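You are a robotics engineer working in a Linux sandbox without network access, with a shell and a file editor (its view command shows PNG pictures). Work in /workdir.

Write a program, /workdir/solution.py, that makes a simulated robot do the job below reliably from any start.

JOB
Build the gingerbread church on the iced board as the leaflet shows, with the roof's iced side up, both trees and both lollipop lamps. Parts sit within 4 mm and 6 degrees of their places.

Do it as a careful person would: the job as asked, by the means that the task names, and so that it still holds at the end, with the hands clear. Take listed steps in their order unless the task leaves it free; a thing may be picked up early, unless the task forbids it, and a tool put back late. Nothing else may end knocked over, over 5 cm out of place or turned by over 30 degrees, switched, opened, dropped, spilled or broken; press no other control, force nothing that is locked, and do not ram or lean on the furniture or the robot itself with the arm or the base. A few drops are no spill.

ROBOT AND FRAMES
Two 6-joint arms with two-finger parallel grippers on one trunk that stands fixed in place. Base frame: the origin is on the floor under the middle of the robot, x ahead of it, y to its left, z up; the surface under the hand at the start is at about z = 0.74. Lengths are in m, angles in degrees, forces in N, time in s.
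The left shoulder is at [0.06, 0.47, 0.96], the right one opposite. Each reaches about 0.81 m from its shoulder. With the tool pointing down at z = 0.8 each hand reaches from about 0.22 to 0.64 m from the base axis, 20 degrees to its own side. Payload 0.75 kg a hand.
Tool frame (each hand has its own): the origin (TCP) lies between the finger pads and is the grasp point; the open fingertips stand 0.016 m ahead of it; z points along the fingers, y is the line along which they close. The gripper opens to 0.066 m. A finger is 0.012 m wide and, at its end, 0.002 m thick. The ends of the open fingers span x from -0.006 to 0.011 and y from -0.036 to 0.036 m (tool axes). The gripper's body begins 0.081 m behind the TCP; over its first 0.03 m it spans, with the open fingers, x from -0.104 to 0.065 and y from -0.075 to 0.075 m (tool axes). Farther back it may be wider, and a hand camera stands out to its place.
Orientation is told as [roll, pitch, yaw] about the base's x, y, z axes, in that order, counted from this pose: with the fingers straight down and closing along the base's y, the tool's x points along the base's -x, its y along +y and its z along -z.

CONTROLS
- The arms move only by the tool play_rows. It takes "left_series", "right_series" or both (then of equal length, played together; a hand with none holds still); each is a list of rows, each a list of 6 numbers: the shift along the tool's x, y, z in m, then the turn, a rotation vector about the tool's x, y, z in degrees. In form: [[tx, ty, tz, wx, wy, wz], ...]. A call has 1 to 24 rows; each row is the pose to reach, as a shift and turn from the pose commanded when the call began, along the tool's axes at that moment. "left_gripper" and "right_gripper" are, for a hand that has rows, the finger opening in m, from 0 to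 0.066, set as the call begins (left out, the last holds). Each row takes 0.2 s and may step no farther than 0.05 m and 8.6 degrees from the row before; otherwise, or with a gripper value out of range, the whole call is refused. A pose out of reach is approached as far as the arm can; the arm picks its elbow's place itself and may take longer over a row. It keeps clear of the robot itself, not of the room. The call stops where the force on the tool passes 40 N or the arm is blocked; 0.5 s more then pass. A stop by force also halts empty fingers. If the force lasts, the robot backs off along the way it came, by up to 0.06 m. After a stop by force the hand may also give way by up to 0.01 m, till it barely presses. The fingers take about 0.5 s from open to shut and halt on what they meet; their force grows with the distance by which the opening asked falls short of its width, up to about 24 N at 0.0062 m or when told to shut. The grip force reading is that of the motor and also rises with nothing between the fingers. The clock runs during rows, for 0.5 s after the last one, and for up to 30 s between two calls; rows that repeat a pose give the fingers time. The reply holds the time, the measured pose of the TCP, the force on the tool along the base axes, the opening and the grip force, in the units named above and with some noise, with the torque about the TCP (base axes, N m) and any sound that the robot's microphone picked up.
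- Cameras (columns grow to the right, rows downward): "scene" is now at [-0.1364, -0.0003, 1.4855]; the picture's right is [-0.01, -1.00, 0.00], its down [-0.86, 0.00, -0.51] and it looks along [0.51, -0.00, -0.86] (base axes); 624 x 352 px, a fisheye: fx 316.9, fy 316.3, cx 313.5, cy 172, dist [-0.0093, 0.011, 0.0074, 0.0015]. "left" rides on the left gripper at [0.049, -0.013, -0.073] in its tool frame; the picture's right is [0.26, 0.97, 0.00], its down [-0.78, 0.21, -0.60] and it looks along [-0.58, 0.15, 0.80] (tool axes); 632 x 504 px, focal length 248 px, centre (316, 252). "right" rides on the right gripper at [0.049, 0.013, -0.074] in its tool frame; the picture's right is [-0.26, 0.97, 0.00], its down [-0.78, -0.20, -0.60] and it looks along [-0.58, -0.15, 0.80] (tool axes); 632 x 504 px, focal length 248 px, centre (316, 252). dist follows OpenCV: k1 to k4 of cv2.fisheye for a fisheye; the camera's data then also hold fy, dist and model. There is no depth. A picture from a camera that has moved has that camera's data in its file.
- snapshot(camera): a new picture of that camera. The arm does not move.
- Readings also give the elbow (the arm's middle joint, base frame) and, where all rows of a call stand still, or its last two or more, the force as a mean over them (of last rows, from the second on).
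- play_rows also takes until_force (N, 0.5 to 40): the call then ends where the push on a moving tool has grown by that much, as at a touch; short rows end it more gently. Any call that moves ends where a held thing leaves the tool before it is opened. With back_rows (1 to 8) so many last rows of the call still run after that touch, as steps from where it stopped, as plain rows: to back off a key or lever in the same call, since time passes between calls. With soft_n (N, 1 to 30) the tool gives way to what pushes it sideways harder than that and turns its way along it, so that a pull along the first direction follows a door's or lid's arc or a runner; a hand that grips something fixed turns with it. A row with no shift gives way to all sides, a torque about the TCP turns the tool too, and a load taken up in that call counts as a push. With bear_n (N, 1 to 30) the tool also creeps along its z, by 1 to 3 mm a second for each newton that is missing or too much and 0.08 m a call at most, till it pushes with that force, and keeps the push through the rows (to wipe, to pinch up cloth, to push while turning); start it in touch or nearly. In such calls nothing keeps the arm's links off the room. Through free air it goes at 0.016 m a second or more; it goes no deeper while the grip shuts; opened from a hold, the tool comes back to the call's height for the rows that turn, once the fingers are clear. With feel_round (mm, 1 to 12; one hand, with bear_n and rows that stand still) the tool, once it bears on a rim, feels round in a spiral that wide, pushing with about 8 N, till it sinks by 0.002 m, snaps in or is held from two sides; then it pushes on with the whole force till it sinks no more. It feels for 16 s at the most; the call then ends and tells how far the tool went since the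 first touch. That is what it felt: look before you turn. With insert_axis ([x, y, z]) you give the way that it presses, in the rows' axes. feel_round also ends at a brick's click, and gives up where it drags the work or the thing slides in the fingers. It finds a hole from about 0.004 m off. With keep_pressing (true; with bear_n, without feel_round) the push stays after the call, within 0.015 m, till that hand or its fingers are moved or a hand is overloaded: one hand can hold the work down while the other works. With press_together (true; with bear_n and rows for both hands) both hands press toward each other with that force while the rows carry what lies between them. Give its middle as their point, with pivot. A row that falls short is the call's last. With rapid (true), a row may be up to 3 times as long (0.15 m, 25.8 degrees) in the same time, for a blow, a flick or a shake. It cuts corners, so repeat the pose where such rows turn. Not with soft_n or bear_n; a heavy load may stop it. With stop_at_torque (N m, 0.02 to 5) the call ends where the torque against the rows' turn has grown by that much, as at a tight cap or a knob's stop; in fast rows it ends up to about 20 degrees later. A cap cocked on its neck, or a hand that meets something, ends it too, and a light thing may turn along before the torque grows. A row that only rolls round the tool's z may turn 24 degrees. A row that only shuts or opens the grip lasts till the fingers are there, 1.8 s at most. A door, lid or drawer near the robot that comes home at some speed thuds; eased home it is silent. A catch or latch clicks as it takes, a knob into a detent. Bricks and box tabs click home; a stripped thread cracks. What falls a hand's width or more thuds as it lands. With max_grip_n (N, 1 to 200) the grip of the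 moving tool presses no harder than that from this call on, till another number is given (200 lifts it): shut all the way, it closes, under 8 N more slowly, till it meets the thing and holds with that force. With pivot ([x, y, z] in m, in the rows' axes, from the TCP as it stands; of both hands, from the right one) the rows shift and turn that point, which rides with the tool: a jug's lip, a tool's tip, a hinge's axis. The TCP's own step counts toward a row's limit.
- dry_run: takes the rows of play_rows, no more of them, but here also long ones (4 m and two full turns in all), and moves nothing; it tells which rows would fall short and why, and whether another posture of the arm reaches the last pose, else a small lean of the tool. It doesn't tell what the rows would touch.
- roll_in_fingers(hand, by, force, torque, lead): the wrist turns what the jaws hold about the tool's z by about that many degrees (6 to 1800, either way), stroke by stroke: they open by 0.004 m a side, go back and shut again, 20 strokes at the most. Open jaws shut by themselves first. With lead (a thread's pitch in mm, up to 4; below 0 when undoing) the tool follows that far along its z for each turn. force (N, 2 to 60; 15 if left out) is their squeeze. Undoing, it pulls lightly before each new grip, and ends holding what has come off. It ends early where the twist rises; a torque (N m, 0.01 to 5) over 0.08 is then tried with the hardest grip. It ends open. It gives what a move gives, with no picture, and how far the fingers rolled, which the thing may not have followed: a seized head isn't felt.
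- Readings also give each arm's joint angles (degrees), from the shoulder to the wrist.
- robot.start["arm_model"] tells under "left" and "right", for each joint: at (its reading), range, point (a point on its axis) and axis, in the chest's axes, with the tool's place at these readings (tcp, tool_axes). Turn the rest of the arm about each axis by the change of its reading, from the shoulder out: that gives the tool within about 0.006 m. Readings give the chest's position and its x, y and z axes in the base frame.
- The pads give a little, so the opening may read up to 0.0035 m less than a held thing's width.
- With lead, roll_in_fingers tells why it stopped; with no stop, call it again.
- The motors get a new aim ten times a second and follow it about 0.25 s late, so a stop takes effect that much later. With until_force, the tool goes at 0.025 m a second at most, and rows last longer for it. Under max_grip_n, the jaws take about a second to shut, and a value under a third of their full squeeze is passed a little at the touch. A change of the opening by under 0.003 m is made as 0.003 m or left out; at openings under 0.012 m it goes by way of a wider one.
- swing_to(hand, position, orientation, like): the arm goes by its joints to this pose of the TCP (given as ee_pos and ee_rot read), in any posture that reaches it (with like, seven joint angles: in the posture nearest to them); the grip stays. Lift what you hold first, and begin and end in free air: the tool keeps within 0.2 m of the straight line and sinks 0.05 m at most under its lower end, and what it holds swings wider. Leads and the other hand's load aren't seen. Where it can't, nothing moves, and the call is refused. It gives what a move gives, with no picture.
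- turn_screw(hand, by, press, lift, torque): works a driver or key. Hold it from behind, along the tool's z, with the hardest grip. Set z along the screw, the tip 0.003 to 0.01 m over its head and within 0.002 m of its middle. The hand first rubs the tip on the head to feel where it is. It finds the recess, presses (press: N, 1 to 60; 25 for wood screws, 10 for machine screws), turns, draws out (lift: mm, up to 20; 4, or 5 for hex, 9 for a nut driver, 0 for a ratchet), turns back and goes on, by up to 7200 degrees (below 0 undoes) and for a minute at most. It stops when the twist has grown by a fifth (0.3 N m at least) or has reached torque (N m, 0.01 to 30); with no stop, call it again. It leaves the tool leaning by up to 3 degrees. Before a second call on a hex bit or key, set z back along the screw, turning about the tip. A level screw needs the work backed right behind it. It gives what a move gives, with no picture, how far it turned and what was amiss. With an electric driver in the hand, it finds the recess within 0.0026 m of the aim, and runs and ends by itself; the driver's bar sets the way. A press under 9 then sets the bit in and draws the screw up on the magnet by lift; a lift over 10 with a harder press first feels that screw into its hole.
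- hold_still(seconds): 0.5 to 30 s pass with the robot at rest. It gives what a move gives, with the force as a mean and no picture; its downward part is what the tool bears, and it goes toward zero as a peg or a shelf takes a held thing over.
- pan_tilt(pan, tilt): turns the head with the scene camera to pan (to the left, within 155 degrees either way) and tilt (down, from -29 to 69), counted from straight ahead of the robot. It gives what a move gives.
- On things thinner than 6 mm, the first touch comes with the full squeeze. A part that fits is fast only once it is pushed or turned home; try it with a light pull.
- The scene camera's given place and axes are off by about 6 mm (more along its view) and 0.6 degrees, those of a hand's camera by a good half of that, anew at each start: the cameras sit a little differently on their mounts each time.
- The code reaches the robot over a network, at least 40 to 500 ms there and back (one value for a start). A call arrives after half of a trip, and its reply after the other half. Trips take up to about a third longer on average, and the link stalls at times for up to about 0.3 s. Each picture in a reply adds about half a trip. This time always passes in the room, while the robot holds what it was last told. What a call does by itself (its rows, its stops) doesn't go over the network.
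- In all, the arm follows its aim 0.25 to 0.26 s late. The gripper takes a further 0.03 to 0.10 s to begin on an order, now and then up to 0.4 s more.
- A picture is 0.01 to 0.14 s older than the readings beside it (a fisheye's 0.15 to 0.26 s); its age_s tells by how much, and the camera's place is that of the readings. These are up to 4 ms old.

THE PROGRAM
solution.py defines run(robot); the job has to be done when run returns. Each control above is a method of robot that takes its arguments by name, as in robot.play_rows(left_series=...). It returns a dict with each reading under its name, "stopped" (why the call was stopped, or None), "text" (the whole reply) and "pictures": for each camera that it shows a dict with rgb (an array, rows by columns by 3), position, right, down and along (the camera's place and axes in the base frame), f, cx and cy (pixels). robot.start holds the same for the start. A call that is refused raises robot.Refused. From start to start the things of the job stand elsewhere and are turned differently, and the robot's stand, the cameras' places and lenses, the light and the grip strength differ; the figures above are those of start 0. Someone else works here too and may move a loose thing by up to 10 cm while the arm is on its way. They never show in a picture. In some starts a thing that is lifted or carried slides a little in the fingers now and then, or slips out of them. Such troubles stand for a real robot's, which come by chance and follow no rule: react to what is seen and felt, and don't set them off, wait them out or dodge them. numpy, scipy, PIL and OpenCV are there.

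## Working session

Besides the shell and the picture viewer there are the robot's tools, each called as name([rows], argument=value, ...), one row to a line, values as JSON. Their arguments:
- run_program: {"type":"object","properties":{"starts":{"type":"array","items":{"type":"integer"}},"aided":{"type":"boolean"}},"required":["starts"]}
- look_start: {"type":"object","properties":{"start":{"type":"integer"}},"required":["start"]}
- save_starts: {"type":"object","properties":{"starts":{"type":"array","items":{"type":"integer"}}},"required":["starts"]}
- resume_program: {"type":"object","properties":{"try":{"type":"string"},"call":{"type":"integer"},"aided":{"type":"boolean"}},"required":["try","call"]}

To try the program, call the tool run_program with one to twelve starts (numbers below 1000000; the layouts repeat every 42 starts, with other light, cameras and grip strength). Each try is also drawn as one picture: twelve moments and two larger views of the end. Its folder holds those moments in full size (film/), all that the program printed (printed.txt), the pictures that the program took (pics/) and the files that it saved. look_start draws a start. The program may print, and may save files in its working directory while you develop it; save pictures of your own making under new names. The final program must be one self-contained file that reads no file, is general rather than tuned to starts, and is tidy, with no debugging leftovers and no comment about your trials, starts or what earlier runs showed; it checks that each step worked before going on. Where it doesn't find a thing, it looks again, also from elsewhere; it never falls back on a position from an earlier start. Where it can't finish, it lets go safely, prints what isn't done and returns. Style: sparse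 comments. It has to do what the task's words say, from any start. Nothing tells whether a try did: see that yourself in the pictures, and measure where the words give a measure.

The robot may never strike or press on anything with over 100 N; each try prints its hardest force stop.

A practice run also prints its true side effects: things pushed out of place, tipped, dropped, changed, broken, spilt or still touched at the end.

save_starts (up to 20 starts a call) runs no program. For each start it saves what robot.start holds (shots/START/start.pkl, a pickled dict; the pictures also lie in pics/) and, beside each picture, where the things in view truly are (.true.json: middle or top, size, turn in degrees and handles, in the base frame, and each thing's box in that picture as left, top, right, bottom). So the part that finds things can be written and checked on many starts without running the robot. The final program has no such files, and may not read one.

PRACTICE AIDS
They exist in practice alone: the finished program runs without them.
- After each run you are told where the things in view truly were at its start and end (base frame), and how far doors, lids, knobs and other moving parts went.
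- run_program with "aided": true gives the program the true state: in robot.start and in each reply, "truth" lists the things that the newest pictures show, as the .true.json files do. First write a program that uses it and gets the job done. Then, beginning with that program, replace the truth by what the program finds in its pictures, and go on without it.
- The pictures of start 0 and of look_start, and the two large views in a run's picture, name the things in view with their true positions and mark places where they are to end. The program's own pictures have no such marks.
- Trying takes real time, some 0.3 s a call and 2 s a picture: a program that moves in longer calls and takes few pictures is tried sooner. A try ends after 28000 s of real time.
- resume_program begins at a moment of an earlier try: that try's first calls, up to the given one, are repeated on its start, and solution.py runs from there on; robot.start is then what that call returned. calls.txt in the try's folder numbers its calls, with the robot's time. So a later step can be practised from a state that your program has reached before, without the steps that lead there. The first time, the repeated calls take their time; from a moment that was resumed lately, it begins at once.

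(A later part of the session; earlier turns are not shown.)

```bash
cd /workdir && cat src/f_hand.py src/g_routes.py src/h_sight.py
```

```text
# ---------------------------------------------------------------- one arm

class Hand:
    """An arm with its calibration, its friction model and the pose last commanded."""

    RESIDUAL = spread(0.06, 0.35)
    WIDE = 66

    def __init__(self, world, side, reply):
        self.world, self.side = world, side
        self.joints = Joints(world, side)
        self.tool = Body(world, 'tool', self.joints, EYE, self.RESIDUAL)
        self.mount = inv(read_tool(reply, side)) @ read_camera(reply['pictures'][side])
        self.camera = Body(world, 'camera', self.tool, self.mount, spread(0.5, (3, 3, 5)))
        self.joints.q = self.command = inverse(side, read_tool(reply, side))[0]
        self.held, self.width, self.opening, self.adrift = None, 0, self.WIDE, False
        # Per joint, how far the command leads it: a constant, dry friction, sag by weight, friction by weight.
        self.lead = np.array([[0] * 6, [0.33, 0.03, 0.22, 0.1, 0.12, 0.28], [0, 1.35, 1.15, 5.5, 3.3, 2], [0, 0.78, 0.2, 1.5, 0.5, 0]]).T * DEG
        self.lead_P = np.array([np.diag((0.15 * row + [0.05 * DEG, 0.05 * DEG, 0, 0]) ** 2) for row in self.lead])
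        world.hands.append(self)

    @property
    def q(self):
        return self.joints.q + self.joints.local

    def read(self, tool):
        travel = apart(forward(self.side, self.joints.q), tool)
        self.joints.q = inverse(self.side, tool)[0]
        self.world.fade(self.tool, np.exp(-(travel[0] / 150 + travel[1] / 40)), self.RESIDUAL)

    def solve(self, T):
        return inverse(self.side, T @ inv(self.tool.local))

    def arm(self, q):
        return list(zip((UPPER_ARM_SHAPE, FOREARM_SHAPE), links(self.side, q)[1:]))

    def placed(self):
        return self.arm(self.q) + gripper(self.tool.pose, self.opening)

    def skin(self, q, opening=None, loaded=True):
        frames = links(self.side, q)
        parts = [(UPPER_ARM_SHAPE.skin[3:], frames[1]), (FOREARM_SHAPE.skin, frames[2]),
                 (gripper_skin(round(opening or self.opening)), frames[5] @ self.tool.local)]
        if self.held and loaded:
            parts.append((self.held.shape.skin, frames[5] @ self.tool.local @ self.held.local))
        return np.concatenate([placed_skin(*p) for p in parts])

    def lead_terms(self, q, direction):
        load = weight_torques(self.side, q)
        return np.c_[np.ones(6), direction, load, direction * np.abs(load)]

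    def learn(self, direction, travel):
        """Updates the friction model of the joints that have just slid to a stop."""
        self.lead_P[:, 0, 0] += (0.01 * DEG) ** 2
        for j in np.nonzero(direction * travel > 0.3 * DEG)[0]:
            h, P = self.lead_terms(self.joints.q, direction)[j], self.lead_P[j]
            gain = P @ h / (h @ P @ h + (0.2 * DEG) ** 2)
            self.lead[j] += gain * np.clip(self.command[j] - self.joints.q[j] - h @ self.lead[j], -0.4 * DEG, 0.4 * DEG)
            P -= np.outer(gain, h @ P)


def eased(count):
    """Progress from 0 to 1 in steps of at most 1 / count, slower at both ends."""
    steps = np.r_[0.3, 0.65, np.ones(max(0, int(np.ceil(count - 2.05)))), 0.65, 0.3, 0.15] if count > 1 else np.array([0.6, 0.4])
    return np.cumsum(steps) / steps.sum()


def between(A, B, t):
    return pose(A[:3, :3] @ expm(t * logm(inv(A) @ B))[:3, :3], A[:3, 3] + t * (B[:3, 3] - A[:3, 3]))


class Motion:
    """Plays joint paths as rows and keeps the readings."""

    def __init__(self, robot):
        self.robot, self.world, self.reply = robot, World(), robot.start
        self.hands = [Hand(self.world, side, robot.start) for side in SIDES]

    def other(self, hand):
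        return self.hands[hand is self.hands[0]]

    def note(self, reply):
        self.reply = reply
        for hand in self.hands:
            hand.read(read_tool(reply, hand.side))
            hand.opening = reply[hand.side + '_opening'] / MM

    def anchor(self, hand, q):
        """An absolute move, after which the commanded pose is known."""
        hand.command, hand.adrift = q + dot(hand.lead_terms(q, np.zeros(6)), hand.lead), True
        T = forward(hand.side, hand.command)
        angles = Rotation.from_matrix((T @ DOWN)[:3, :3]).as_euler('xyz', degrees=True)
        like = np.insert(q * READING_SIGN[hand.side] / DEG, 2, 0)
        with contextlib.suppress(self.robot.Refused):
            self.note(self.robot.swing_to(hand=hand.side, position=T[:3, 3].tolist(), orientation=angles.tolist(), like=like.tolist()))
            hand.adrift = bool(self.reply['stopped'])

    def play(self, hand, commands, opening=None, **options):
        if opening is not None:
            options[hand.side + '_gripper'] = float(opening * MM)
        for k in range(0, len(commands), 24):
            chunk, origin = commands[k:k + 24], inv(forward(hand.side, hand.command))
            twists = [logm(origin @ forward(hand.side, q)) for q in chunk]
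            rows = [np.r_[t[3:], t[:3] / DEG].tolist() for t in twists]
            try:
                self.note(self.robot.play_rows(**{hand.side + '_series': rows}, **options))
                trouble = self.reply['stopped'] or ('out of reach' if 'out of reach' in self.reply['text'] else None)
            except self.robot.Refused as refusal:
                trouble = str(refusal)
            if trouble:
                self.anchor(hand, hand.joints.q)
                raise Failed('the %s arm stopped: %s' % (hand.side, trouble))
            hand.command = chunk[-1]

    def follow(self, hand, path, hold=1, **options):
        """Plays true joint angles, leading each joint by its sag and by its drag the way it is going."""
        path = np.array([hand.q, *path]) - hand.joints.local
        direction, commands, turning = np.zeros(6), [], path[0].copy()
        for k in range(1, len(path)):
            ahead = path[min(k + 1, len(path) - 1)] - path[k - 1]
            new = np.where(np.abs(ahead) > 0.02 * DEG, np.sign(ahead), direction)
            turning, direction = np.where(new != direction, path[k - 1], turning), new
            commands.append(path[k] + dot(hand.lead_terms(path[k], direction), hand.lead))
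        self.play(hand, commands + commands[-1:] * hold, **options)
        hand.learn(direction, hand.joints.q - turning)

    def joint_path(self, hand, corners, pace):
        path = []
        for a, b in zip([hand.q] + corners, corners):
            poses = [forward(hand.side, a + t * (b - a)) for t in np.linspace(0, 1, 7)]
            mm, degrees = 6 * np.max([apart(A, B) for A, B in zip(poses, poses[1:])], axis=0)
            path += [a + t * (b - a) for t in eased(max(mm / pace, max(degrees, np.abs(b - a).max() / DEG) / 7))]
        return path

    def line_path(self, hand, A, B, pace):
        mm, degrees = apart(A, B)
        path, margin = hand.solve(np.array([between(A, B, t) for t in eased(max(mm / pace, degrees / 4))]))
        if margin.min() < -5 or np.abs(np.diff([hand.q, *path], axis=0)).max() > 25 * DEG:
            raise Failed('a straight move is out of reach')
        return list(path)

    def line(self, hand, T, pace=12, **options):
        self.follow(hand, self.line_path(hand, hand.tool.pose, T, pace), **options)

    def grip(self, hand, opening, rows=2, **options):
        self.play(hand, [hand.command] * rows, opening, **options)


# ---------------------------------------------------------------- getting about

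PLATFORM = Shape().box((500, 1400, 130), BLACK, shift(-45, 0, 705), step=900).done()
MAST = Shape().box((300, 400, 900), BLACK, shift(-180, 0, 800), step=900).done()
TABLE_TOP = Shape().box((1000, 1800, 60), WOOD, shift(600, 0, 680), step=900).done()
LEAFLET = Shape().box((60, 520, 340), WHITE, shift(110, -220, -8) @ turn('y', 15) @ shift(30), step=900).done()
UNSEEN = Shape().box((400, 1400, 90), WOOD, shift(400, 0, 740), step=900).done()


class Routes(Motion):
    """Moves through free air around everything that is known."""

    def __init__(self, robot):
        super().__init__(robot)
        self.rng = np.random.default_rng(0)
        self.leaflet_anchor, self.surveyed = None, False

    def home(self, hand):
        return inverse(hand.side, shift(370, 450 if hand.side == 'left' else -450, 1070) @ DOWN)[0]

    def obstacles(self, without=(), arms=(), extra=()):
        placed = self.world.placed(without) + [(PLATFORM, EYE), (MAST, EYE), (TABLE_TOP, EYE), *extra]
        placed += [s for hand in arms for s in hand.placed()]
        if self.leaflet_anchor is not None:
            placed.append((LEAFLET, self.leaflet_anchor))
        return Obstacles(placed + ([] if self.surveyed else [(UNSEEN, EYE)]))

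    def route(self, hand, goal, margin):
        """Corners of a joint-space path; it may come as close as its two ends are only near them."""
        obstacles = self.obstacles([hand.held], [self.other(hand)])
        ends = [hand.q, goal]
        end_poses = [forward(hand.side, q) for q in ends]
        end_room = [obstacles.clearance(hand.skin(q), reach=margin) for q in ends]
        if end_room[1] < 0:
            return None

        def free(q):
            T = forward(hand.side, q)
            need = min(margin, *(room - 1.5 + 0.12 * max(sum(apart(T, E)) - 15, 0) for E, room in zip(end_poses, end_room)))
            return obstacles.clearance(hand.skin(q), reach=margin) >= need - 0.01

        @functools.cache
        def passable(i, j):
            a, b = nodes[i], nodes[j]
            count = int(np.abs(b - a) @ [0.55, 0.55, 0.4, 0.25, 0.25, 0.12] / (16 * MM)) + 2
            return all(free(a + t * (b - a)) for t in self.rng.permutation(np.arange(1, count + 1) / count))

        vias = [moved(T @ shift(z=-back), [0, 0, up * MM] + inward * MM * unit(SHOULDER[hand.side] - T[:3, 3]))
                for T in end_poses for back, up, inward in ((0, 45, 0), (45, 0, 0), (30, 110, 30), (0, 200, 70), (110, 30, 30))]
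        qs, margins = inverse(hand.side, np.array(vias))
        raised = [np.r_[a[0], a[1] - up * DEG, a[2], b[3:]] for a in ends for up, b in ((10, a), (30, ends[0]), (30, ends[1]))]
        nodes = ends + list(qs[margins > 0]) + raised + [self.home(hand)]
        for _ in range(3):
            Q = np.array(nodes) * [1, 1, 1, 0.5, 0.6, 0.35]
            lengths = norm(Q[:, None] - Q) + 0.12
            while True:
                before = shortest_path(lengths, indices=0, return_predecessors=True)[1]
                chain = [1]
                while before[chain[0]] >= 0:
                    chain.insert(0, int(before[chain[0]]))
                bad = next((edge for edge in zip(chain, chain[1:]) if not passable(*edge)), None)
                if not bad:
                    break
                lengths[bad] = lengths[bad[::-1]] = 0
            if len(chain) > 1:
                return [nodes[k] for k in chain[1:]]
            mixes = [nodes[a] + (nodes[b] - nodes[a]) * self.rng.random(6) - [0, 0.3, 0, 0, 0, 0] * self.rng.random(6)
                     for a, b in self.rng.integers(len(nodes), size=(24, 2))]
            nodes += [q for q in np.clip(mixes, LOWEST, HIGHEST) if free(q)][:8]
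        return None

    def travel(self, hand, goal, opening=None):
        """Moves to true joint angles if there is a free way."""
        present, hand.opening = hand.opening, opening or hand.opening
        corners = self.route(hand, goal, 22) or self.route(hand, goal, 10)
        hand.opening = present
        if corners:
            self.follow(hand, self.joint_path(hand, corners, 30 if hand.held else 42), opening=opening)
            if hand.adrift or apart(forward(hand.side, goal), forward(hand.side, hand.q))[0] > 8:
                self.anchor(hand, goal - hand.joints.local)
        return bool(corners)

    def go(self, hand, T, opening=None):
        goal, margin = hand.solve(T)
        if margin < -3 or not self.travel(hand, goal, opening):
            raise Failed('no free way for the %s arm' % hand.side)

    def park(self, hand):
        if np.abs(hand.q - self.home(hand)).max() > 4 * DEG:
            self.go(hand, forward(hand.side, self.home(hand)))


# ---------------------------------------------------------------- finding things

RACKS = {
    'left tray': [(kind, shift(x, y)) for kind, x, ys in (('nave wall', 0, (0, 66)), ('gable', 0, (134, 200)),
                                                          ('roof panel', -170, (134, 200))) for y in ys]
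                 + [('candy cane', shift(-170, 66, 13) @ turn('y', 90))],
    'right tray': [(tier + kind, shift(x, -y)) for kind, x in ((' tower wall', 0), (' tree half', -115))
                   for tier, y in zip(('lower', 'lower', 'upper', 'upper'), RACK_PITCH)]
                  + [('cross', shift(-230, -185, 12) @ turn('z', 90))],
}
LOOSE = ('cap', 'spire', 'lollipop', 'lollipop')
RESTS = {'cap': [EYE, turn('x', 180)], 'spire': [EYE, turn('y', 99)], 'lollipop': [turn('y', 83), EYE],
         'candy cane': [turn('y', 90)]}
PLATE_RESTS = [turn('x', 90), turn('x', -90), EYE]
TELLTALE = {'spire': WAFFLE, 'lollipop': YELLOW, 'cross': YELLOW, 'candy cane': RED, 'lower tree half': GREEN,
            'upper tree half': GREEN}


def template(items):
    return (np.concatenate([apply(T, SHAPES[kind].core[:24]) for kind, T in items]),
            np.concatenate([SHAPES[kind].core_hue[:24] for kind, _ in items]))


def board_template():
    icing = np.stack(np.meshgrid(np.linspace(-124, 124, 13), np.linspace(-92, 92, 10), [0]), -1).reshape(-1, 3) * MM
    beads = SHAPES['board'].balls[1::2, :3]
    icing = icing[norm(icing[:, None] - beads).min(1) > 13 * MM]
    return np.r_[icing, beads], np.r_[np.full(len(icing), BLUE), np.full(len(beads), WHITE)]


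class Sight(Routes):
    """Takes pictures, picks viewpoints and searches for things."""

    def __init__(self, robot):
        super().__init__(robot)
        world = self.world
        self.neck = Body(world, 'neck', None, EYE, spread(0, 0))
        self.head = Body(world, 'camera', self.neck, EYE, spread(0.6, (5, 5, 9)))
        self.board, *self.trays = (Body(world, kind, None, EYE, spread(0, 0)) for kind in ('board', *RACKS))
        self.parts = [Body(world, kind, tray, T, spread((0.5, 0.2, 5 if kind == 'cross' else 0.4), (0.7, 0.3, 0.3)))
                      for tray in self.trays for kind, T in RACKS[tray.kind]]
        self.parts += [Body(world, kind, None, EYE, spread(0, 0)) for kind in LOOSE]
        self.things = [self.board, *self.trays, *self.parts]
        for b in self.things:
            b.known = False
        self.gains = {}
        self.lens = {side: Picture(robot.start['pictures'][side], np.ones(3)) for side in SIDES}

    def picture(self, name, camera):
        data = self.robot.snapshot(camera=name)['pictures'][name]
        if name == 'scene':
            self.neck.local = read_camera(data)
        else:
            hand = self.hands[SIDES.index(name)]
            hand.read(read_camera(data) @ inv(hand.mount))
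        if name not in self.gains:
            self.gains[name] = Picture(data, np.ones(3)).balance(camera.pose)
        return Picture(data, self.gains[name])

    def look(self, hand, suspects=()):
        """Takes a picture and fits what is near; the suspects may have slid or been pushed."""
        picture, eye = self.picture(hand.side, hand.camera), hand.camera.pose[:3, 3]
        saved = self.world.save()
        self.world.absorb(picture, hand.camera, [b for b in self.things if b in suspects or norm(b.middle - eye) < 380 * MM])
        if not self.surveyed and self.world.agreement() < World.GOOD - 0.05:
            self.world.load(saved)
            return None
        for body in suspects:
            if body.seen > 25 and body.fit < World.GOOD:
                if body.parent in [h.tool for h in self.hands]:
                    self.world.refit(picture, hand.camera, body, spread((1.5, 7, 1.5), (4, 0.5, 4)), body.parent.pose)
                else:
                    sigma = spread(3, 4) if body in self.parts else level(3, 8)
                    self.world.refit(picture, hand.camera, body, sigma, moved(EYE, body.middle))
        for body in self.things:
            if body.seen > 40:
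                body.strikes = 0 if body.fit > World.GOOD else body.strikes + (body.fit < World.FAIR)
        return picture

    def find_big(self, picture, body):
        """Searches the head camera's picture for the board or a tray with what stands in its racks."""
        standing = [(b.kind, b.local) for b in self.parts if b.parent is body]
        if body is self.board:
            points = [np.concatenate(column) for column in zip(board_template(), *[template([item]) for item in standing])]
            T, spans = shift(450, 50, 750), (250, 400, 180)
        else:
            points, T, spans = template(standing), shift(500, 300 if body is self.trays[0] else -100, 748), (220, 330, 36)
        for steps, blur in (((12, 12, 9), 3), ((4, 4, 3), 1.5), ((1.5, 1.5, 1), 1)):
            score, T = picture.sweep(self.head.pose, *points, T, spans, steps, blur)
            spans = 1.5 * np.array(steps)
        if body is self.board:
            score, T = max((picture.sweep(self.head.pose, *points, T @ turn('z', a), (8, 8, 3), (2, 2, 1), 1) for a in (0, 180)),
                           key=lambda found: found[0])
        if score < 0.25:
            return False
        self.world.attach(body, None, T, level(2.5, 14))
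        for b in self.parts:
            b.known |= b.parent is body
        return True

    def hunt(self, body, picture, camera):
        """Tries resting poses at each unexplained patch of the body's colour. Returns whether one fitted."""
        world, shape, eye = self.world, body.shape, camera.pose
        hue, body.known = TELLTALE.get(body.kind, BROWN), False
        count, labels, stats, _ = cv2.connectedComponentsWithStats((picture.hue_map(hue, 1) > 0.6).astype(np.uint8))
        scenery, guesses = world.scenery(eye), []
        for k in 1 + np.argsort(-stats[1:, 4])[:30]:
            if stats[k, 4] < 12:
                break
            rays = picture.rays(eye, self.rng.permutation(np.argwhere(labels == k)[:, ::-1])[:300])
            rays = rays[np.isin(scenery.hue[scenery.cast(rays)[1]], (ANY, WOOD, BLUE, WHITE))]
            if len(rays) < max(10, min(stats[k, 4], 300) / 4) or rays[:, 2].mean() > -0.2:
                continue
            for rest in RESTS.get(body.kind, PLATE_RESTS):
                anchor = apply(rest, shape.core[shape.core_hue == hue].mean(0))
                height = TABLE + 5 * MM + anchor[2] - apply(rest, shape.corners)[:, 2].min()
                spot = eye[:3, 3] + rays.mean(0) * (height - eye[2, 3]) / rays[:, 2].mean()
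                if 0.15 < spot[0] < 0.75 and abs(spot[1]) < 0.85:
                    points, step = apply(rest, shape.core) - anchor, 1 + shape.radius / MM / 20
                    score, T = picture.sweep(eye, points, shape.core_hue, moved(EYE, spot), (4 * step, 4 * step, 180), (step, step, 4), 1)
                    guesses.append((score, T @ moved(rest, -anchor)))
        saved, best = world.save(), (0, None, 0)
        others = [b for b in self.parts if b.known]
        for score, T in sorted(guesses, key=lambda guess: -guess[0])[:4]:
            world.attach(body, None, T, spread(5, (4, 4, 4)), moved(EYE, apply(T, shape.middle)))
            world.update(picture, camera, [body], guess=world.coarse_step(picture, camera, [body]))
            evidence, core = (body.fit - 0.55) * body.seen, apply(body.pose, shape.core)
            if score > 0.45 and body.fit > 0.62 and evidence > max(best[0], 5):
                if all(np.mean(b.shape.distance(apply(inv(b.pose), core)) < MM) < 0.1 for b in others):
                    best = evidence, world.save(), body.fit
            world.load(saved)
        if best[1]:
            body.fit = best[2]
            world.load(best[1])
        return body.known

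    def viewpoints(self, hand, focus, distances, count, extra=(), elevations=(8, 70), room=15):
        """Free postures whose camera has the focus before or between the open fingers."""
        azimuth, elevation, roll, aim, distance = self.rng.uniform(*zip((0, 360), elevations, (0, 360), (4, 32), distances), (3000, 5)).T
        sight = Rotation.from_euler('ZYZ', np.c_[azimuth, 90 + elevation, roll], degrees=True)
        poses = np.tile(EYE, (len(aim), 1, 1))
        poses[:, :3, :3] = (sight * Rotation.from_rotvec(np.outer(aim, [0, DEG, 0]))).as_matrix()
        poses[:, :3, 3] = focus - sight.apply(np.outer(distance, [0, 0, MM])) - poses[:, :3, :3] @ hand.camera.local[:3, 3]
        qs, margins = hand.solve(poses)
        obstacles = self.obstacles(arms=[self.other(hand)], extra=extra)
        free = (q for q in qs[margins > 5][:400] if obstacles.clearance(hand.skin(q, Hand.WIDE), reach=room + 1) > room)
        return list(itertools.islice(free, count))

    def best_views(self, hand, bodies, error, candidates):
        """Sorts postures by the variance that a picture of the bodies would leave in `error` (rows over the state)."""
        world, present, ranked = self.world, hand.joints.q, []
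        G = np.concatenate([world.jacobian(b) for b in bodies])
        prior, cross = G @ world.P @ G.T, error @ world.P @ G.T
        for k, b in enumerate(bodies):
            A = adjoint(moved(EYE, b.middle)) * world.MODEL_ERROR
            prior[6 * k:6 * k + 6, 6 * k:6 * k + 6] += A @ A.T
        for q in candidates:
            hand.joints.q = q - hand.joints.local
            found = world.outlines(self.lens[hand.side], hand.camera, bodies, 0)
            wobble = np.tile(adjoint(hand.camera.pose) * spread(0.15, 0.6), (len(bodies), 1))
            H = np.zeros_like(prior)
            for b, o in found.items():
                k = slice(6 * bodies.index(b), 6 * bodies.index(b) + 6)
                H[k, k] = (o.jacobian.T * o.trust * np.where(o.behind == o.hue, 0.1, 0.7)) @ o.jacobian
            gain = np.linalg.solve(np.eye(len(H)) + H @ (prior + wobble @ wobble.T), H)
            left = np.trace(error @ world.P @ error.T - cross @ gain @ cross.T)
            ranked.append(np.sqrt(max(left, 0)) * (1 + 0.05 * norm(hand.joints.q - present)))
        hand.joints.q = present
        return [candidates[k] for k in np.argsort(ranked)]

    def watch(self, hand, focus, bodies, error, distances=(140, 270), suspects=(), **limits):
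        """Takes a picture from the most telling viewpoint that the arm can get to."""
        for q in self.best_views(hand, bodies, error, self.viewpoints(hand, focus, distances, 24, **limits))[:4]:
            if self.travel(hand, q, Hand.WIDE):
                return self.look(hand, suspects)
        return None

    def error_rows(self, body, others, frame, levers):
        """Rows over the state: the body's error against the others, in mm, at a frame with these levers for turns."""
        J = self.world.jacobian(body) - np.mean([self.world.jacobian(b) for b in others], axis=0)
        return np.r_[levers, np.ones(3) / MM][:, None] * (adjoint(inv(frame)) @ J)

    def uncertainty(self, error):
        return np.sqrt(np.trace(error @ self.world.P @ error.T))
```

```bash
cd /workdir && cat src/i_plan.py
```

```text
# ---------------------------------------------------------------- grasps and hand-overs

SPINS = [turn('z', a) for a in range(0, 360, 15)]
SYMMETRIES = {'roof panel': [EYE], 'cap': SPINS[::6], 'spire': SPINS, 'lollipop': SPINS,
              'candy cane': SPINS + [S @ turn('x', 180) for S in SPINS]}
# Where round things may be held: height on the axis, width, cost.
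BARRELS = {'lollipop': [(58, 17.8, 0), (40, 4.1, 0.8), (28, 4.1, 0.8), (16, 4.1, 1), (6, 4.1, 1.5)],
           'spire': [(74, 17, 0), (55, 22.5, 0.6), (40, 28.4, 0.6), (25, 34.3, 0.6), (7, 39.2, 0.5)],
           'candy cane': [(z, 11.8, z / 40) for z in (0, 15, 30, 45)]}
# Where plates may be held by their edges: x, z, width.
EDGES = {'gable': [(53.3, 46, 19.3)], 'nave wall': [(64.3, 25, 11.2)], 'lower tree half': [(0, 5, 51.8)],
         'upper tree half': [(0, 5, 51.8)], 'lower tower wall': [(0, 72, 32.6), (28.8, 72, 10.2)],
         'upper tower wall': [(0, 53, 32.6), (28.8, 53, 10.2)], 'cross': [(0, 23.5, 27.6), (0, 10, 8.2), (0, 33, 8.2)]}
PAD = np.array([(x, 0, z) for x in (-1, 3, 7) for z in (-6, -1, 4, 9, 14)]) * MM
BACK_OFF, ROOM_TO_GRASP, ROOM_TO_LET_GO = 45, 16, 9


def symmetries(kind):
    return np.array(SYMMETRIES.get(kind, SPINS[::12]))


def face_grasps(shape, sides):
    run, pitch = np.arange(-110, 110), min(10, shape.radius / MM / 6)
    for tilt, offset in itertools.product(range(-120, 121, 15), np.arange(-7, 8) * pitch):
        start = moved(EYE, shape.middle) @ turn('y', tilt) @ DOWN @ shift(offset)
        inside = shape.distance(apply(start, np.outer(run, [0, 0, MM]))) < 0
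        for depth, side in itertools.product((-6, 3, 12) if inside.any() else (), sides):
            G = start @ shift(z=run[inside.argmax()] + depth) @ side @ shift(-3)
            cover = np.mean(shape.distance(apply(G, PAD)) < 0)
            if cover > 0.45:
                yield G, 6, 6 * (1 - cover) ** 2 + abs(G[0, 3]) / (50 * MM) + abs(tilt) / 150


def edge_grasps(kind):
    for (x, z, width), angle, side in itertools.product(EDGES.get(kind, ()), range(0, 360, 15), (90, -90)):
        for reach in (5, 13.8) if kind == 'cross' else (13.8,) if 45 <= angle % 180 <= 135 else ():
            G = shift(x, 0, z) @ turn('x', angle) @ DOWN @ turn('z', side) @ shift(-3, 0, -reach)
            yield G, width, (0.6 + reach / 15 if kind == 'cross' else 4) + abs(angle % 180 - 90) / 100


def round_grasps(kind):
    for (height, width, cost), tilt, reach in itertools.product(BARRELS[kind], range(-135, 136, 15), (1, 6, 10, 12.5)):
        yield shift(z=height) @ turn('y', tilt) @ DOWN @ shift(-3, 0, -reach), width, cost + (reach / 11) ** 3 / 2 + abs(tilt) / 150


def cap_grasps():
    for tilt, offset, reach in itertools.product(range(-75, 76, 15), (-20, -10, 0, 10, 20), (8, 12)):
        yield shift(offset, 0, 2.5) @ turn('y', tilt) @ DOWN @ shift(-3, 0, -reach), 58, abs(offset) / 25 + abs(tilt) / 100
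    for spin, tilt, side in itertools.product((0, 45), (-20, 0, 20), SPINS[::12]):
        yield turn('z', spin) @ shift(0, 23.3, 9) @ turn('y', tilt) @ DOWN @ side @ shift(-3, 0, -12.5), 6, 2


@functools.cache
def grasps(kind):
    """Tool poses in the part's frame, the widths held, and costs."""
    shape = SHAPES[kind]
    found = (round_grasps(kind) if kind in BARRELS else cap_grasps() if kind == 'cap' else
             [*face_grasps(shape, SPINS[::12] if kind == 'roof panel' else [EYE]), *edge_grasps(kind)])
    found = [g for g in found if shape.clearance(gripper_skin(round(g[1]) + 2), g[0], 3) > -0.3]
    return [np.array(column) for column in zip(*found)]


def gripper_balls(G, widths):
    """A rough hull of the gripper at each grasp: centres and radii."""
    balls = np.array([(x, e * y, z, r) for x, y, z, r in ((3, 3, 8, 4), (2, 5, -8, 9), (0, 14, -45, 20), (0, 52, -92, 24))
                      for e in (1, -1)] + [(0, 0, -110, 36), (-70, 0, -115, 30), (46, 0, -86, 17), (0, 0, -170, 34)], float)
    centres = balls[:, :3] + widths[:, None, None] / 2 * np.outer(np.r_[[1, -1] * 3, [0] * 6], [0, 1, 0])
    return (centres @ G[:, :3, :3].transpose(0, 2, 1) + G[:, None, :3, 3] / MM).astype(np.float32), balls[:, 3]


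def pair_costs(kind, G, widths, H, other_widths):
    """For each grasp G and each grasp H: a cost of holding both at once, and the symmetry that H takes for it."""
    (A, radii), S = gripper_balls(G, widths), symmetries(kind)[::3 if kind in BARRELS else 1]
    room = np.full((len(S), len(G), len(H)), 40, np.float32)
    for s, turned in enumerate(S):
        B = gripper_balls(turned @ H, other_widths)[0]
        for a, b in itertools.product(range(len(radii)), repeat=2):
            squares = dot(A[:, a], A[:, a])[:, None] + dot(B[:, b], B[:, b]) - 2 * A[:, a] @ B[:, b].T
            np.minimum(room[s], np.sqrt(np.abs(squares)) - radii[a] - radii[b], out=room[s])
    # Fingers that point at each other from left and right suit the two arms best.
    cosine = np.einsum('ai,sbi->sab', G[:, :3, 2], (S[:, None] @ H)[..., :3, 2])
    costs = np.where(room > 7, 3 + 16 / np.maximum(room, 7) + 1.5 * np.abs(cosine + 0.3), np.inf)
    return costs.min(0), S[costs.argmin(0)]


@functools.cache
def all_pair_costs(kind):
    return pair_costs(kind, *grasps(kind)[:2], *grasps(kind)[:2])


def reach_cost(hand, ways):
    """Of a series of tool poses (first axis) that the arm is to pass in straight lines."""
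    q, margin = hand.solve(ways)
    margin = np.where(np.abs(q - q[0]).max((0, -1)) < 50 * DEG, margin.min(0), -1)
    return np.where(margin > 2, (np.maximum(22 - margin, 0) / 12) ** 2, np.inf)


def opened(kind, width, room):
    """The opening around a width; a finger that goes into a slot has little room."""
    in_slot = kind.endswith(('wall', 'gable')) and width > 6
    return min(round(width) + (min(room, 5) if in_slot else room), Hand.WIDE)


class Stage:
    """The ways to hold a part where it is picked up or set down; clearance is checked only on demand."""

    def __init__(self, hands, poses, extras, G, widths, openings, lift, obstacles):
        self.hands, self.poses, self.widths, self.openings, self.obstacles = hands, poses, widths, openings, obstacles
        T = poses[:, None] @ G
        self.ways = np.array([T, T @ shift(z=-15), T @ shift(z=-BACK_OFF), *(shift(z=lift * t) @ T for t in (0.15, 0.5, 1))])
        self.options = np.array([reach_cost(hand, self.ways) + extras for hand in hands])
        self.costs, self.chosen = self.options.min(1), {}

    def check(self, h, g):
        hand, options = self.hands[h], self.options[h, :, g]
        order = np.argsort(options)[:np.isfinite(options).sum()]
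        centres, radii = gripper_balls(self.ways[0, order, g], np.full(len(order), self.openings[g]))
        room = self.obstacles.distance(centres.reshape(-1, 3) * MM, 36 * MM).reshape(-1, len(radii)) / MM
        self.costs[h, g], self.chosen[h, g] = np.inf, None
        for s in order[(room > 0.7 * radii).all(1)][:12]:
            least = 7
            for k, q in enumerate(hand.solve(self.ways[:, s, g])[0]):
                skin = hand.skin(q, self.openings[g] if k < 3 else self.widths[g], loaded=False)
                least = min(least, self.obstacles.clearance(skin, reach=7))
                cost = options[s] + (7 - least) ** 2 / 15
                if least < 0.8 or cost > self.costs[h, g] - 0.2:
                    break
            else:
                self.costs[h, g], self.chosen[h, g] = cost, self.poses[s]

    def settle(self, rest):
        """Checks the cheapest holds, given the cost of the rest of the way, until the best one is sure."""
        while True:
            h, g = np.unravel_index((self.costs + rest).argmin(), self.costs.shape)
            if (self.costs + rest)[h, g] == np.inf:
                return None
            if (h, g) in self.chosen:
                return h, g
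            self.check(h, g)


class Planner(Sight):
    """Chooses the chain of grasps that takes a part to its place."""

    def meeting(self, kind, giver, G, width, H, other_width, obstacles):
        """A pose of the part in which the other hand can take it by H."""
        taker = self.other(giver)
        for (A, a), (B, b) in itertools.permutations(((G, width), (H, other_width))):
            holding, coming = Obstacles(gripper(A, a)), gripper_skin(opened(kind, b, ROOM_TO_GRASP))
            if any(holding.clearance(coming, B @ shift(z=-back), 12) < 3.5 + back / 6 for back in (0, 20, BACK_OFF)):
                return None
        T = np.tile(EYE, (2500, 1, 1))
        T[:, :3, :3] = Rotation.from_quat(self.rng.standard_normal((len(T), 4))).as_matrix()
        T[:, :3, 3] = self.rng.uniform([0.3, -0.12, 0.9], [0.42, 0.12, 1.08], (len(T), 3))
        cost = 6 * T[:, 2, 3] + sum(reach_cost(hand, np.array([T @ K, T @ K @ shift(z=-BACK_OFF)]))
                                    for hand, K in ((giver, G), (taker, H)))
        for k in np.argsort(cost)[:min(25, np.isfinite(cost).sum())]:
            postures = [(hand, hand.solve(T[k] @ np.array([K, K @ shift(z=-BACK_OFF)]))[0]) for hand, K in ((giver, G), (taker, H))]
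            skins = [np.concatenate([hand.skin(q, Hand.WIDE, False) for q in qs]) for hand, qs in postures]
            arms = [Obstacles([link for q in qs for link in hand.arm(q)]) for hand, qs in postures]
            if all(o.clearance(skin) > 22 for o, skin in zip([obstacles] * 3 + arms, [placed_skin(SHAPES[kind].skin, T[k])] + skins + skins[::-1])):
                return T[k]
        return None

    def plan(self, part, goal):
        """Returns the holds (hand, grasp, width, the part's pose when taken) and the part's pose relative to its target."""
        kind, holder = part.kind, next((hand for hand in self.hands if hand.held is part), None)
        G, widths, costs = grasps(kind)
        costs = costs + min(goal.setbacks, 1.5) * np.random.default_rng(goal.setbacks).random(len(costs))
        pairs, turns = all_pair_costs(kind)
        if holder:
            row = pair_costs(kind, inv(part.local)[None], np.array([holder.width]), G, widths)
            G, widths, costs = np.r_[G, [inv(part.local)]], np.r_[widths, holder.width], np.r_[costs, 0]
            pairs, turns = np.pad(np.r_[pairs, row[0]], ((0, 0), (0, 1)), constant_values=np.inf), np.r_[turns, row[1]]
        obstacles, S, target = self.obstacles([part]), symmetries(kind), goal.target(self.board)
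        releases = np.array([R @ turned for R, _ in goal.releases for turned in S])
        place = Stage(self.hands, target @ releases, np.repeat([c for _, c in goal.releases], len(S))[:, None] + 2 * costs, G,
                      widths, [opened(kind, w, ROOM_TO_LET_GO) for w in widths], goal.hover, obstacles)
        pick = Stage(self.hands, part.pose @ S, 0.7 * costs, G, widths, [opened(kind, w, ROOM_TO_LET_GO) for w in widths], 40,
                     obstacles)
        if holder:
            first = self.hands.index(holder), len(G) - 1
            pick.costs[:] = np.inf
            pick.costs[first], pick.chosen[first] = 0, part.pose
        pairs, meetings = np.array([pairs + 0.7 * costs] * 2, np.float32), {}
        for _ in range(150):
            chain = cheapest_chain(pick, pairs, place)
            if not chain:
                break
            steps = [(h, a, b) for (h, a), (_, b) in zip(chain, chain[1:])]
            for h, a, b in set(steps) - set(meetings):
                meetings[h, a, b] = self.meeting(kind, self.hands[h], G[a], widths[a], turns[a, b] @ G[b], widths[b], obstacles)
                if meetings[h, a, b] is None:
                    alike = [(norm(G[:, :3, 3] - G[k, :3, 3]) < 11 * MM) & (norm(G[:, :3, :3] - G[k, :3, :3]).max(1) < 0.1)
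                             for k in (a, b)]
                    pairs[h] += 0.4 * np.outer(*alike)
                    pairs[h, a, b] = np.inf
            if all(meetings[step] is not None for step in steps):
                (h, g), twist = chain[0], inv(part.pose) @ pick.chosen[chain[0]]
                holds = [(self.hands[h], twist @ G[g], widths[g], part.pose)]
                for h, a, b in steps:
                    at, twist = meetings[h, a, b] @ inv(twist), twist @ turns[a, b]
                    holds.append((self.hands[1 - h], twist @ G[b], widths[b], at))
                return holds, inv(target) @ place.chosen[chain[-1]] @ inv(twist)
        raise Failed('no way to carry the ' + kind)


def cheapest_chain(pick, pairs, place):
    """The (hand, grasp) pairs from picking to placing, with at most three hand-overs."""
    def spread_out(costs, matrices):
        stages = [costs]
        for _ in range(3):
            stages.append(np.array([(c[c < np.inf, None] + m[c < np.inf]).min(0, initial=np.inf)
                                    for c, m in zip(stages[-1], matrices)])[::-1])
        return np.array(stages)

    while True:
        arrivals = spread_out(pick.costs.astype(np.float32), pairs)
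        last = place.settle(arrivals.min(0))
        if not last:
            return None
        chain = [last]
        for before in arrivals[:arrivals[:, last[0], last[1]].argmin()][::-1]:
            h, g = 1 - chain[0][0], chain[0][1]
            chain.insert(0, (h, (before[h] + pairs[h, :, g]).argmin()))
        if chain[0] in pick.chosen:
            return chain
        pick.check(*chain[0])
        pick.settle(spread_out(place.costs.astype(np.float32), pairs[::-1].transpose(0, 2, 1)).min(0))


# ---------------------------------------------------------------- the leaflet

class Goal:
    """A place on the board. `gates` are the heights (from, to) of the tight passages on the way down to it."""

    def __init__(self, kind, at, gates, supports=(), releases=((EYE, 0),)):
        self.kind, self.at, self.gates, self.supports, self.releases = kind, at, gates, supports, releases
        self.hover, self.part, self.setbacks, self.nudges = gates[0][0] + 12, None, 0, 0

    def miss(self):
        """How far the part is from its place, as a share of what is allowed."""
        off, middle = inv(self.at) @ self.part.local, self.part.shape.middle
        degrees = np.arccos(min(off[2, 2], 1)) / DEG if self.kind in BARRELS else apart(off, EYE)[1]
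        return max(norm(apply(off, middle) - middle) / (4 * MM), degrees / 6)

    def target(self, board, lift=0):
        """The place, shifted and turned to suit where the supports really stand."""
        rows, offsets = [[0, 0, 2 * MM]], [0]
        for support in self.supports:
            point = apply(inv(support.at), self.at[:3, 3] + [0, 0, lift * MM]) * [1, 0, 1]
            nominal = apply(support.at, point)
            x, y, _ = nominal - self.at[:3, 3]
            rows += [[1, 0, -y], [0, 1, x]]
            offsets += list(apply(support.part.local, point) - nominal)[:2]
        x, y, yaw = np.linalg.lstsq(np.array(rows), np.array(offsets))[0]
        return board.pose @ pose((turn('z', yaw / DEG) @ self.at)[:3, :3], self.at[:3, 3] + [x, y, 0])


def leaflet():
    across, tower, nave = turn('z', 90), shift(TOWER_U, AXIS_V), shift(NAVE_U, AXIS_V)
    gables = [Goal('gable', shift(u, AXIS_V) @ across, [(11, 0)]) for u in GABLE_U]
    naves = [Goal('nave wall', nave @ shift(y=v), [(78, 62), (44, 27)], gables) for v in (40, -40)]
    lower = [Goal('lower tower wall', tower @ shift(u) @ across, [(11, 0)]) for u in (20, -20)]
    upper = [Goal('upper tower wall', tower @ shift(y=v), [(128, 118), (65, 55)], lower) for v in (20, -20)]
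    roof = [Goal('roof panel', nave @ turn('z', a) @ shift(0, -54.3, 57.6) @ turn('x', -45) @ shift(y=-2.93), [(14, 1)], gables,
                 [(shift(0, 2.93, 0.5) @ turn('x', tilt) @ shift(y=-2.93), tilt / 5) for tilt in (1, 5, 9, 12, 15, 18)])
            for a in (180, 0)]
    cap = Goal('cap', tower @ shift(z=124.9), [(9, 0)], lower + upper)
    cane = Goal('candy cane', nave @ shift(z=116.3) @ turn('y', 90), [(12, 0)], gables,
                [(shift(-rise), rise / 4) for rise in (0, 2, 4, 6)])
    spire = Goal('spire', tower @ shift(z=129.9), [(12, 0)], [cap])
    cross = Goal('cross', tower @ shift(z=210.4), [(15, 0)], [spire])
    trunks = [Goal('lower tree half', shift(u, FRONT_V), [(11, 0)]) for u in TREE_U]
    lamps = [Goal('lollipop', shift(u, FRONT_V), [(16, 0)]) for u in LAMP_U[::-1]]
    crowns = [Goal('upper tree half', trunk.at @ across, [(65, 55), (37, 21)], [trunk],
                   [(shift(z=rise), rise / 8) for rise in (0, 8, 16)]) for trunk in trunks]
    return [*gables, *naves, *lower, *upper, *roof, cap, cane, spire, cross, *trunks, *lamps, *crowns]
```

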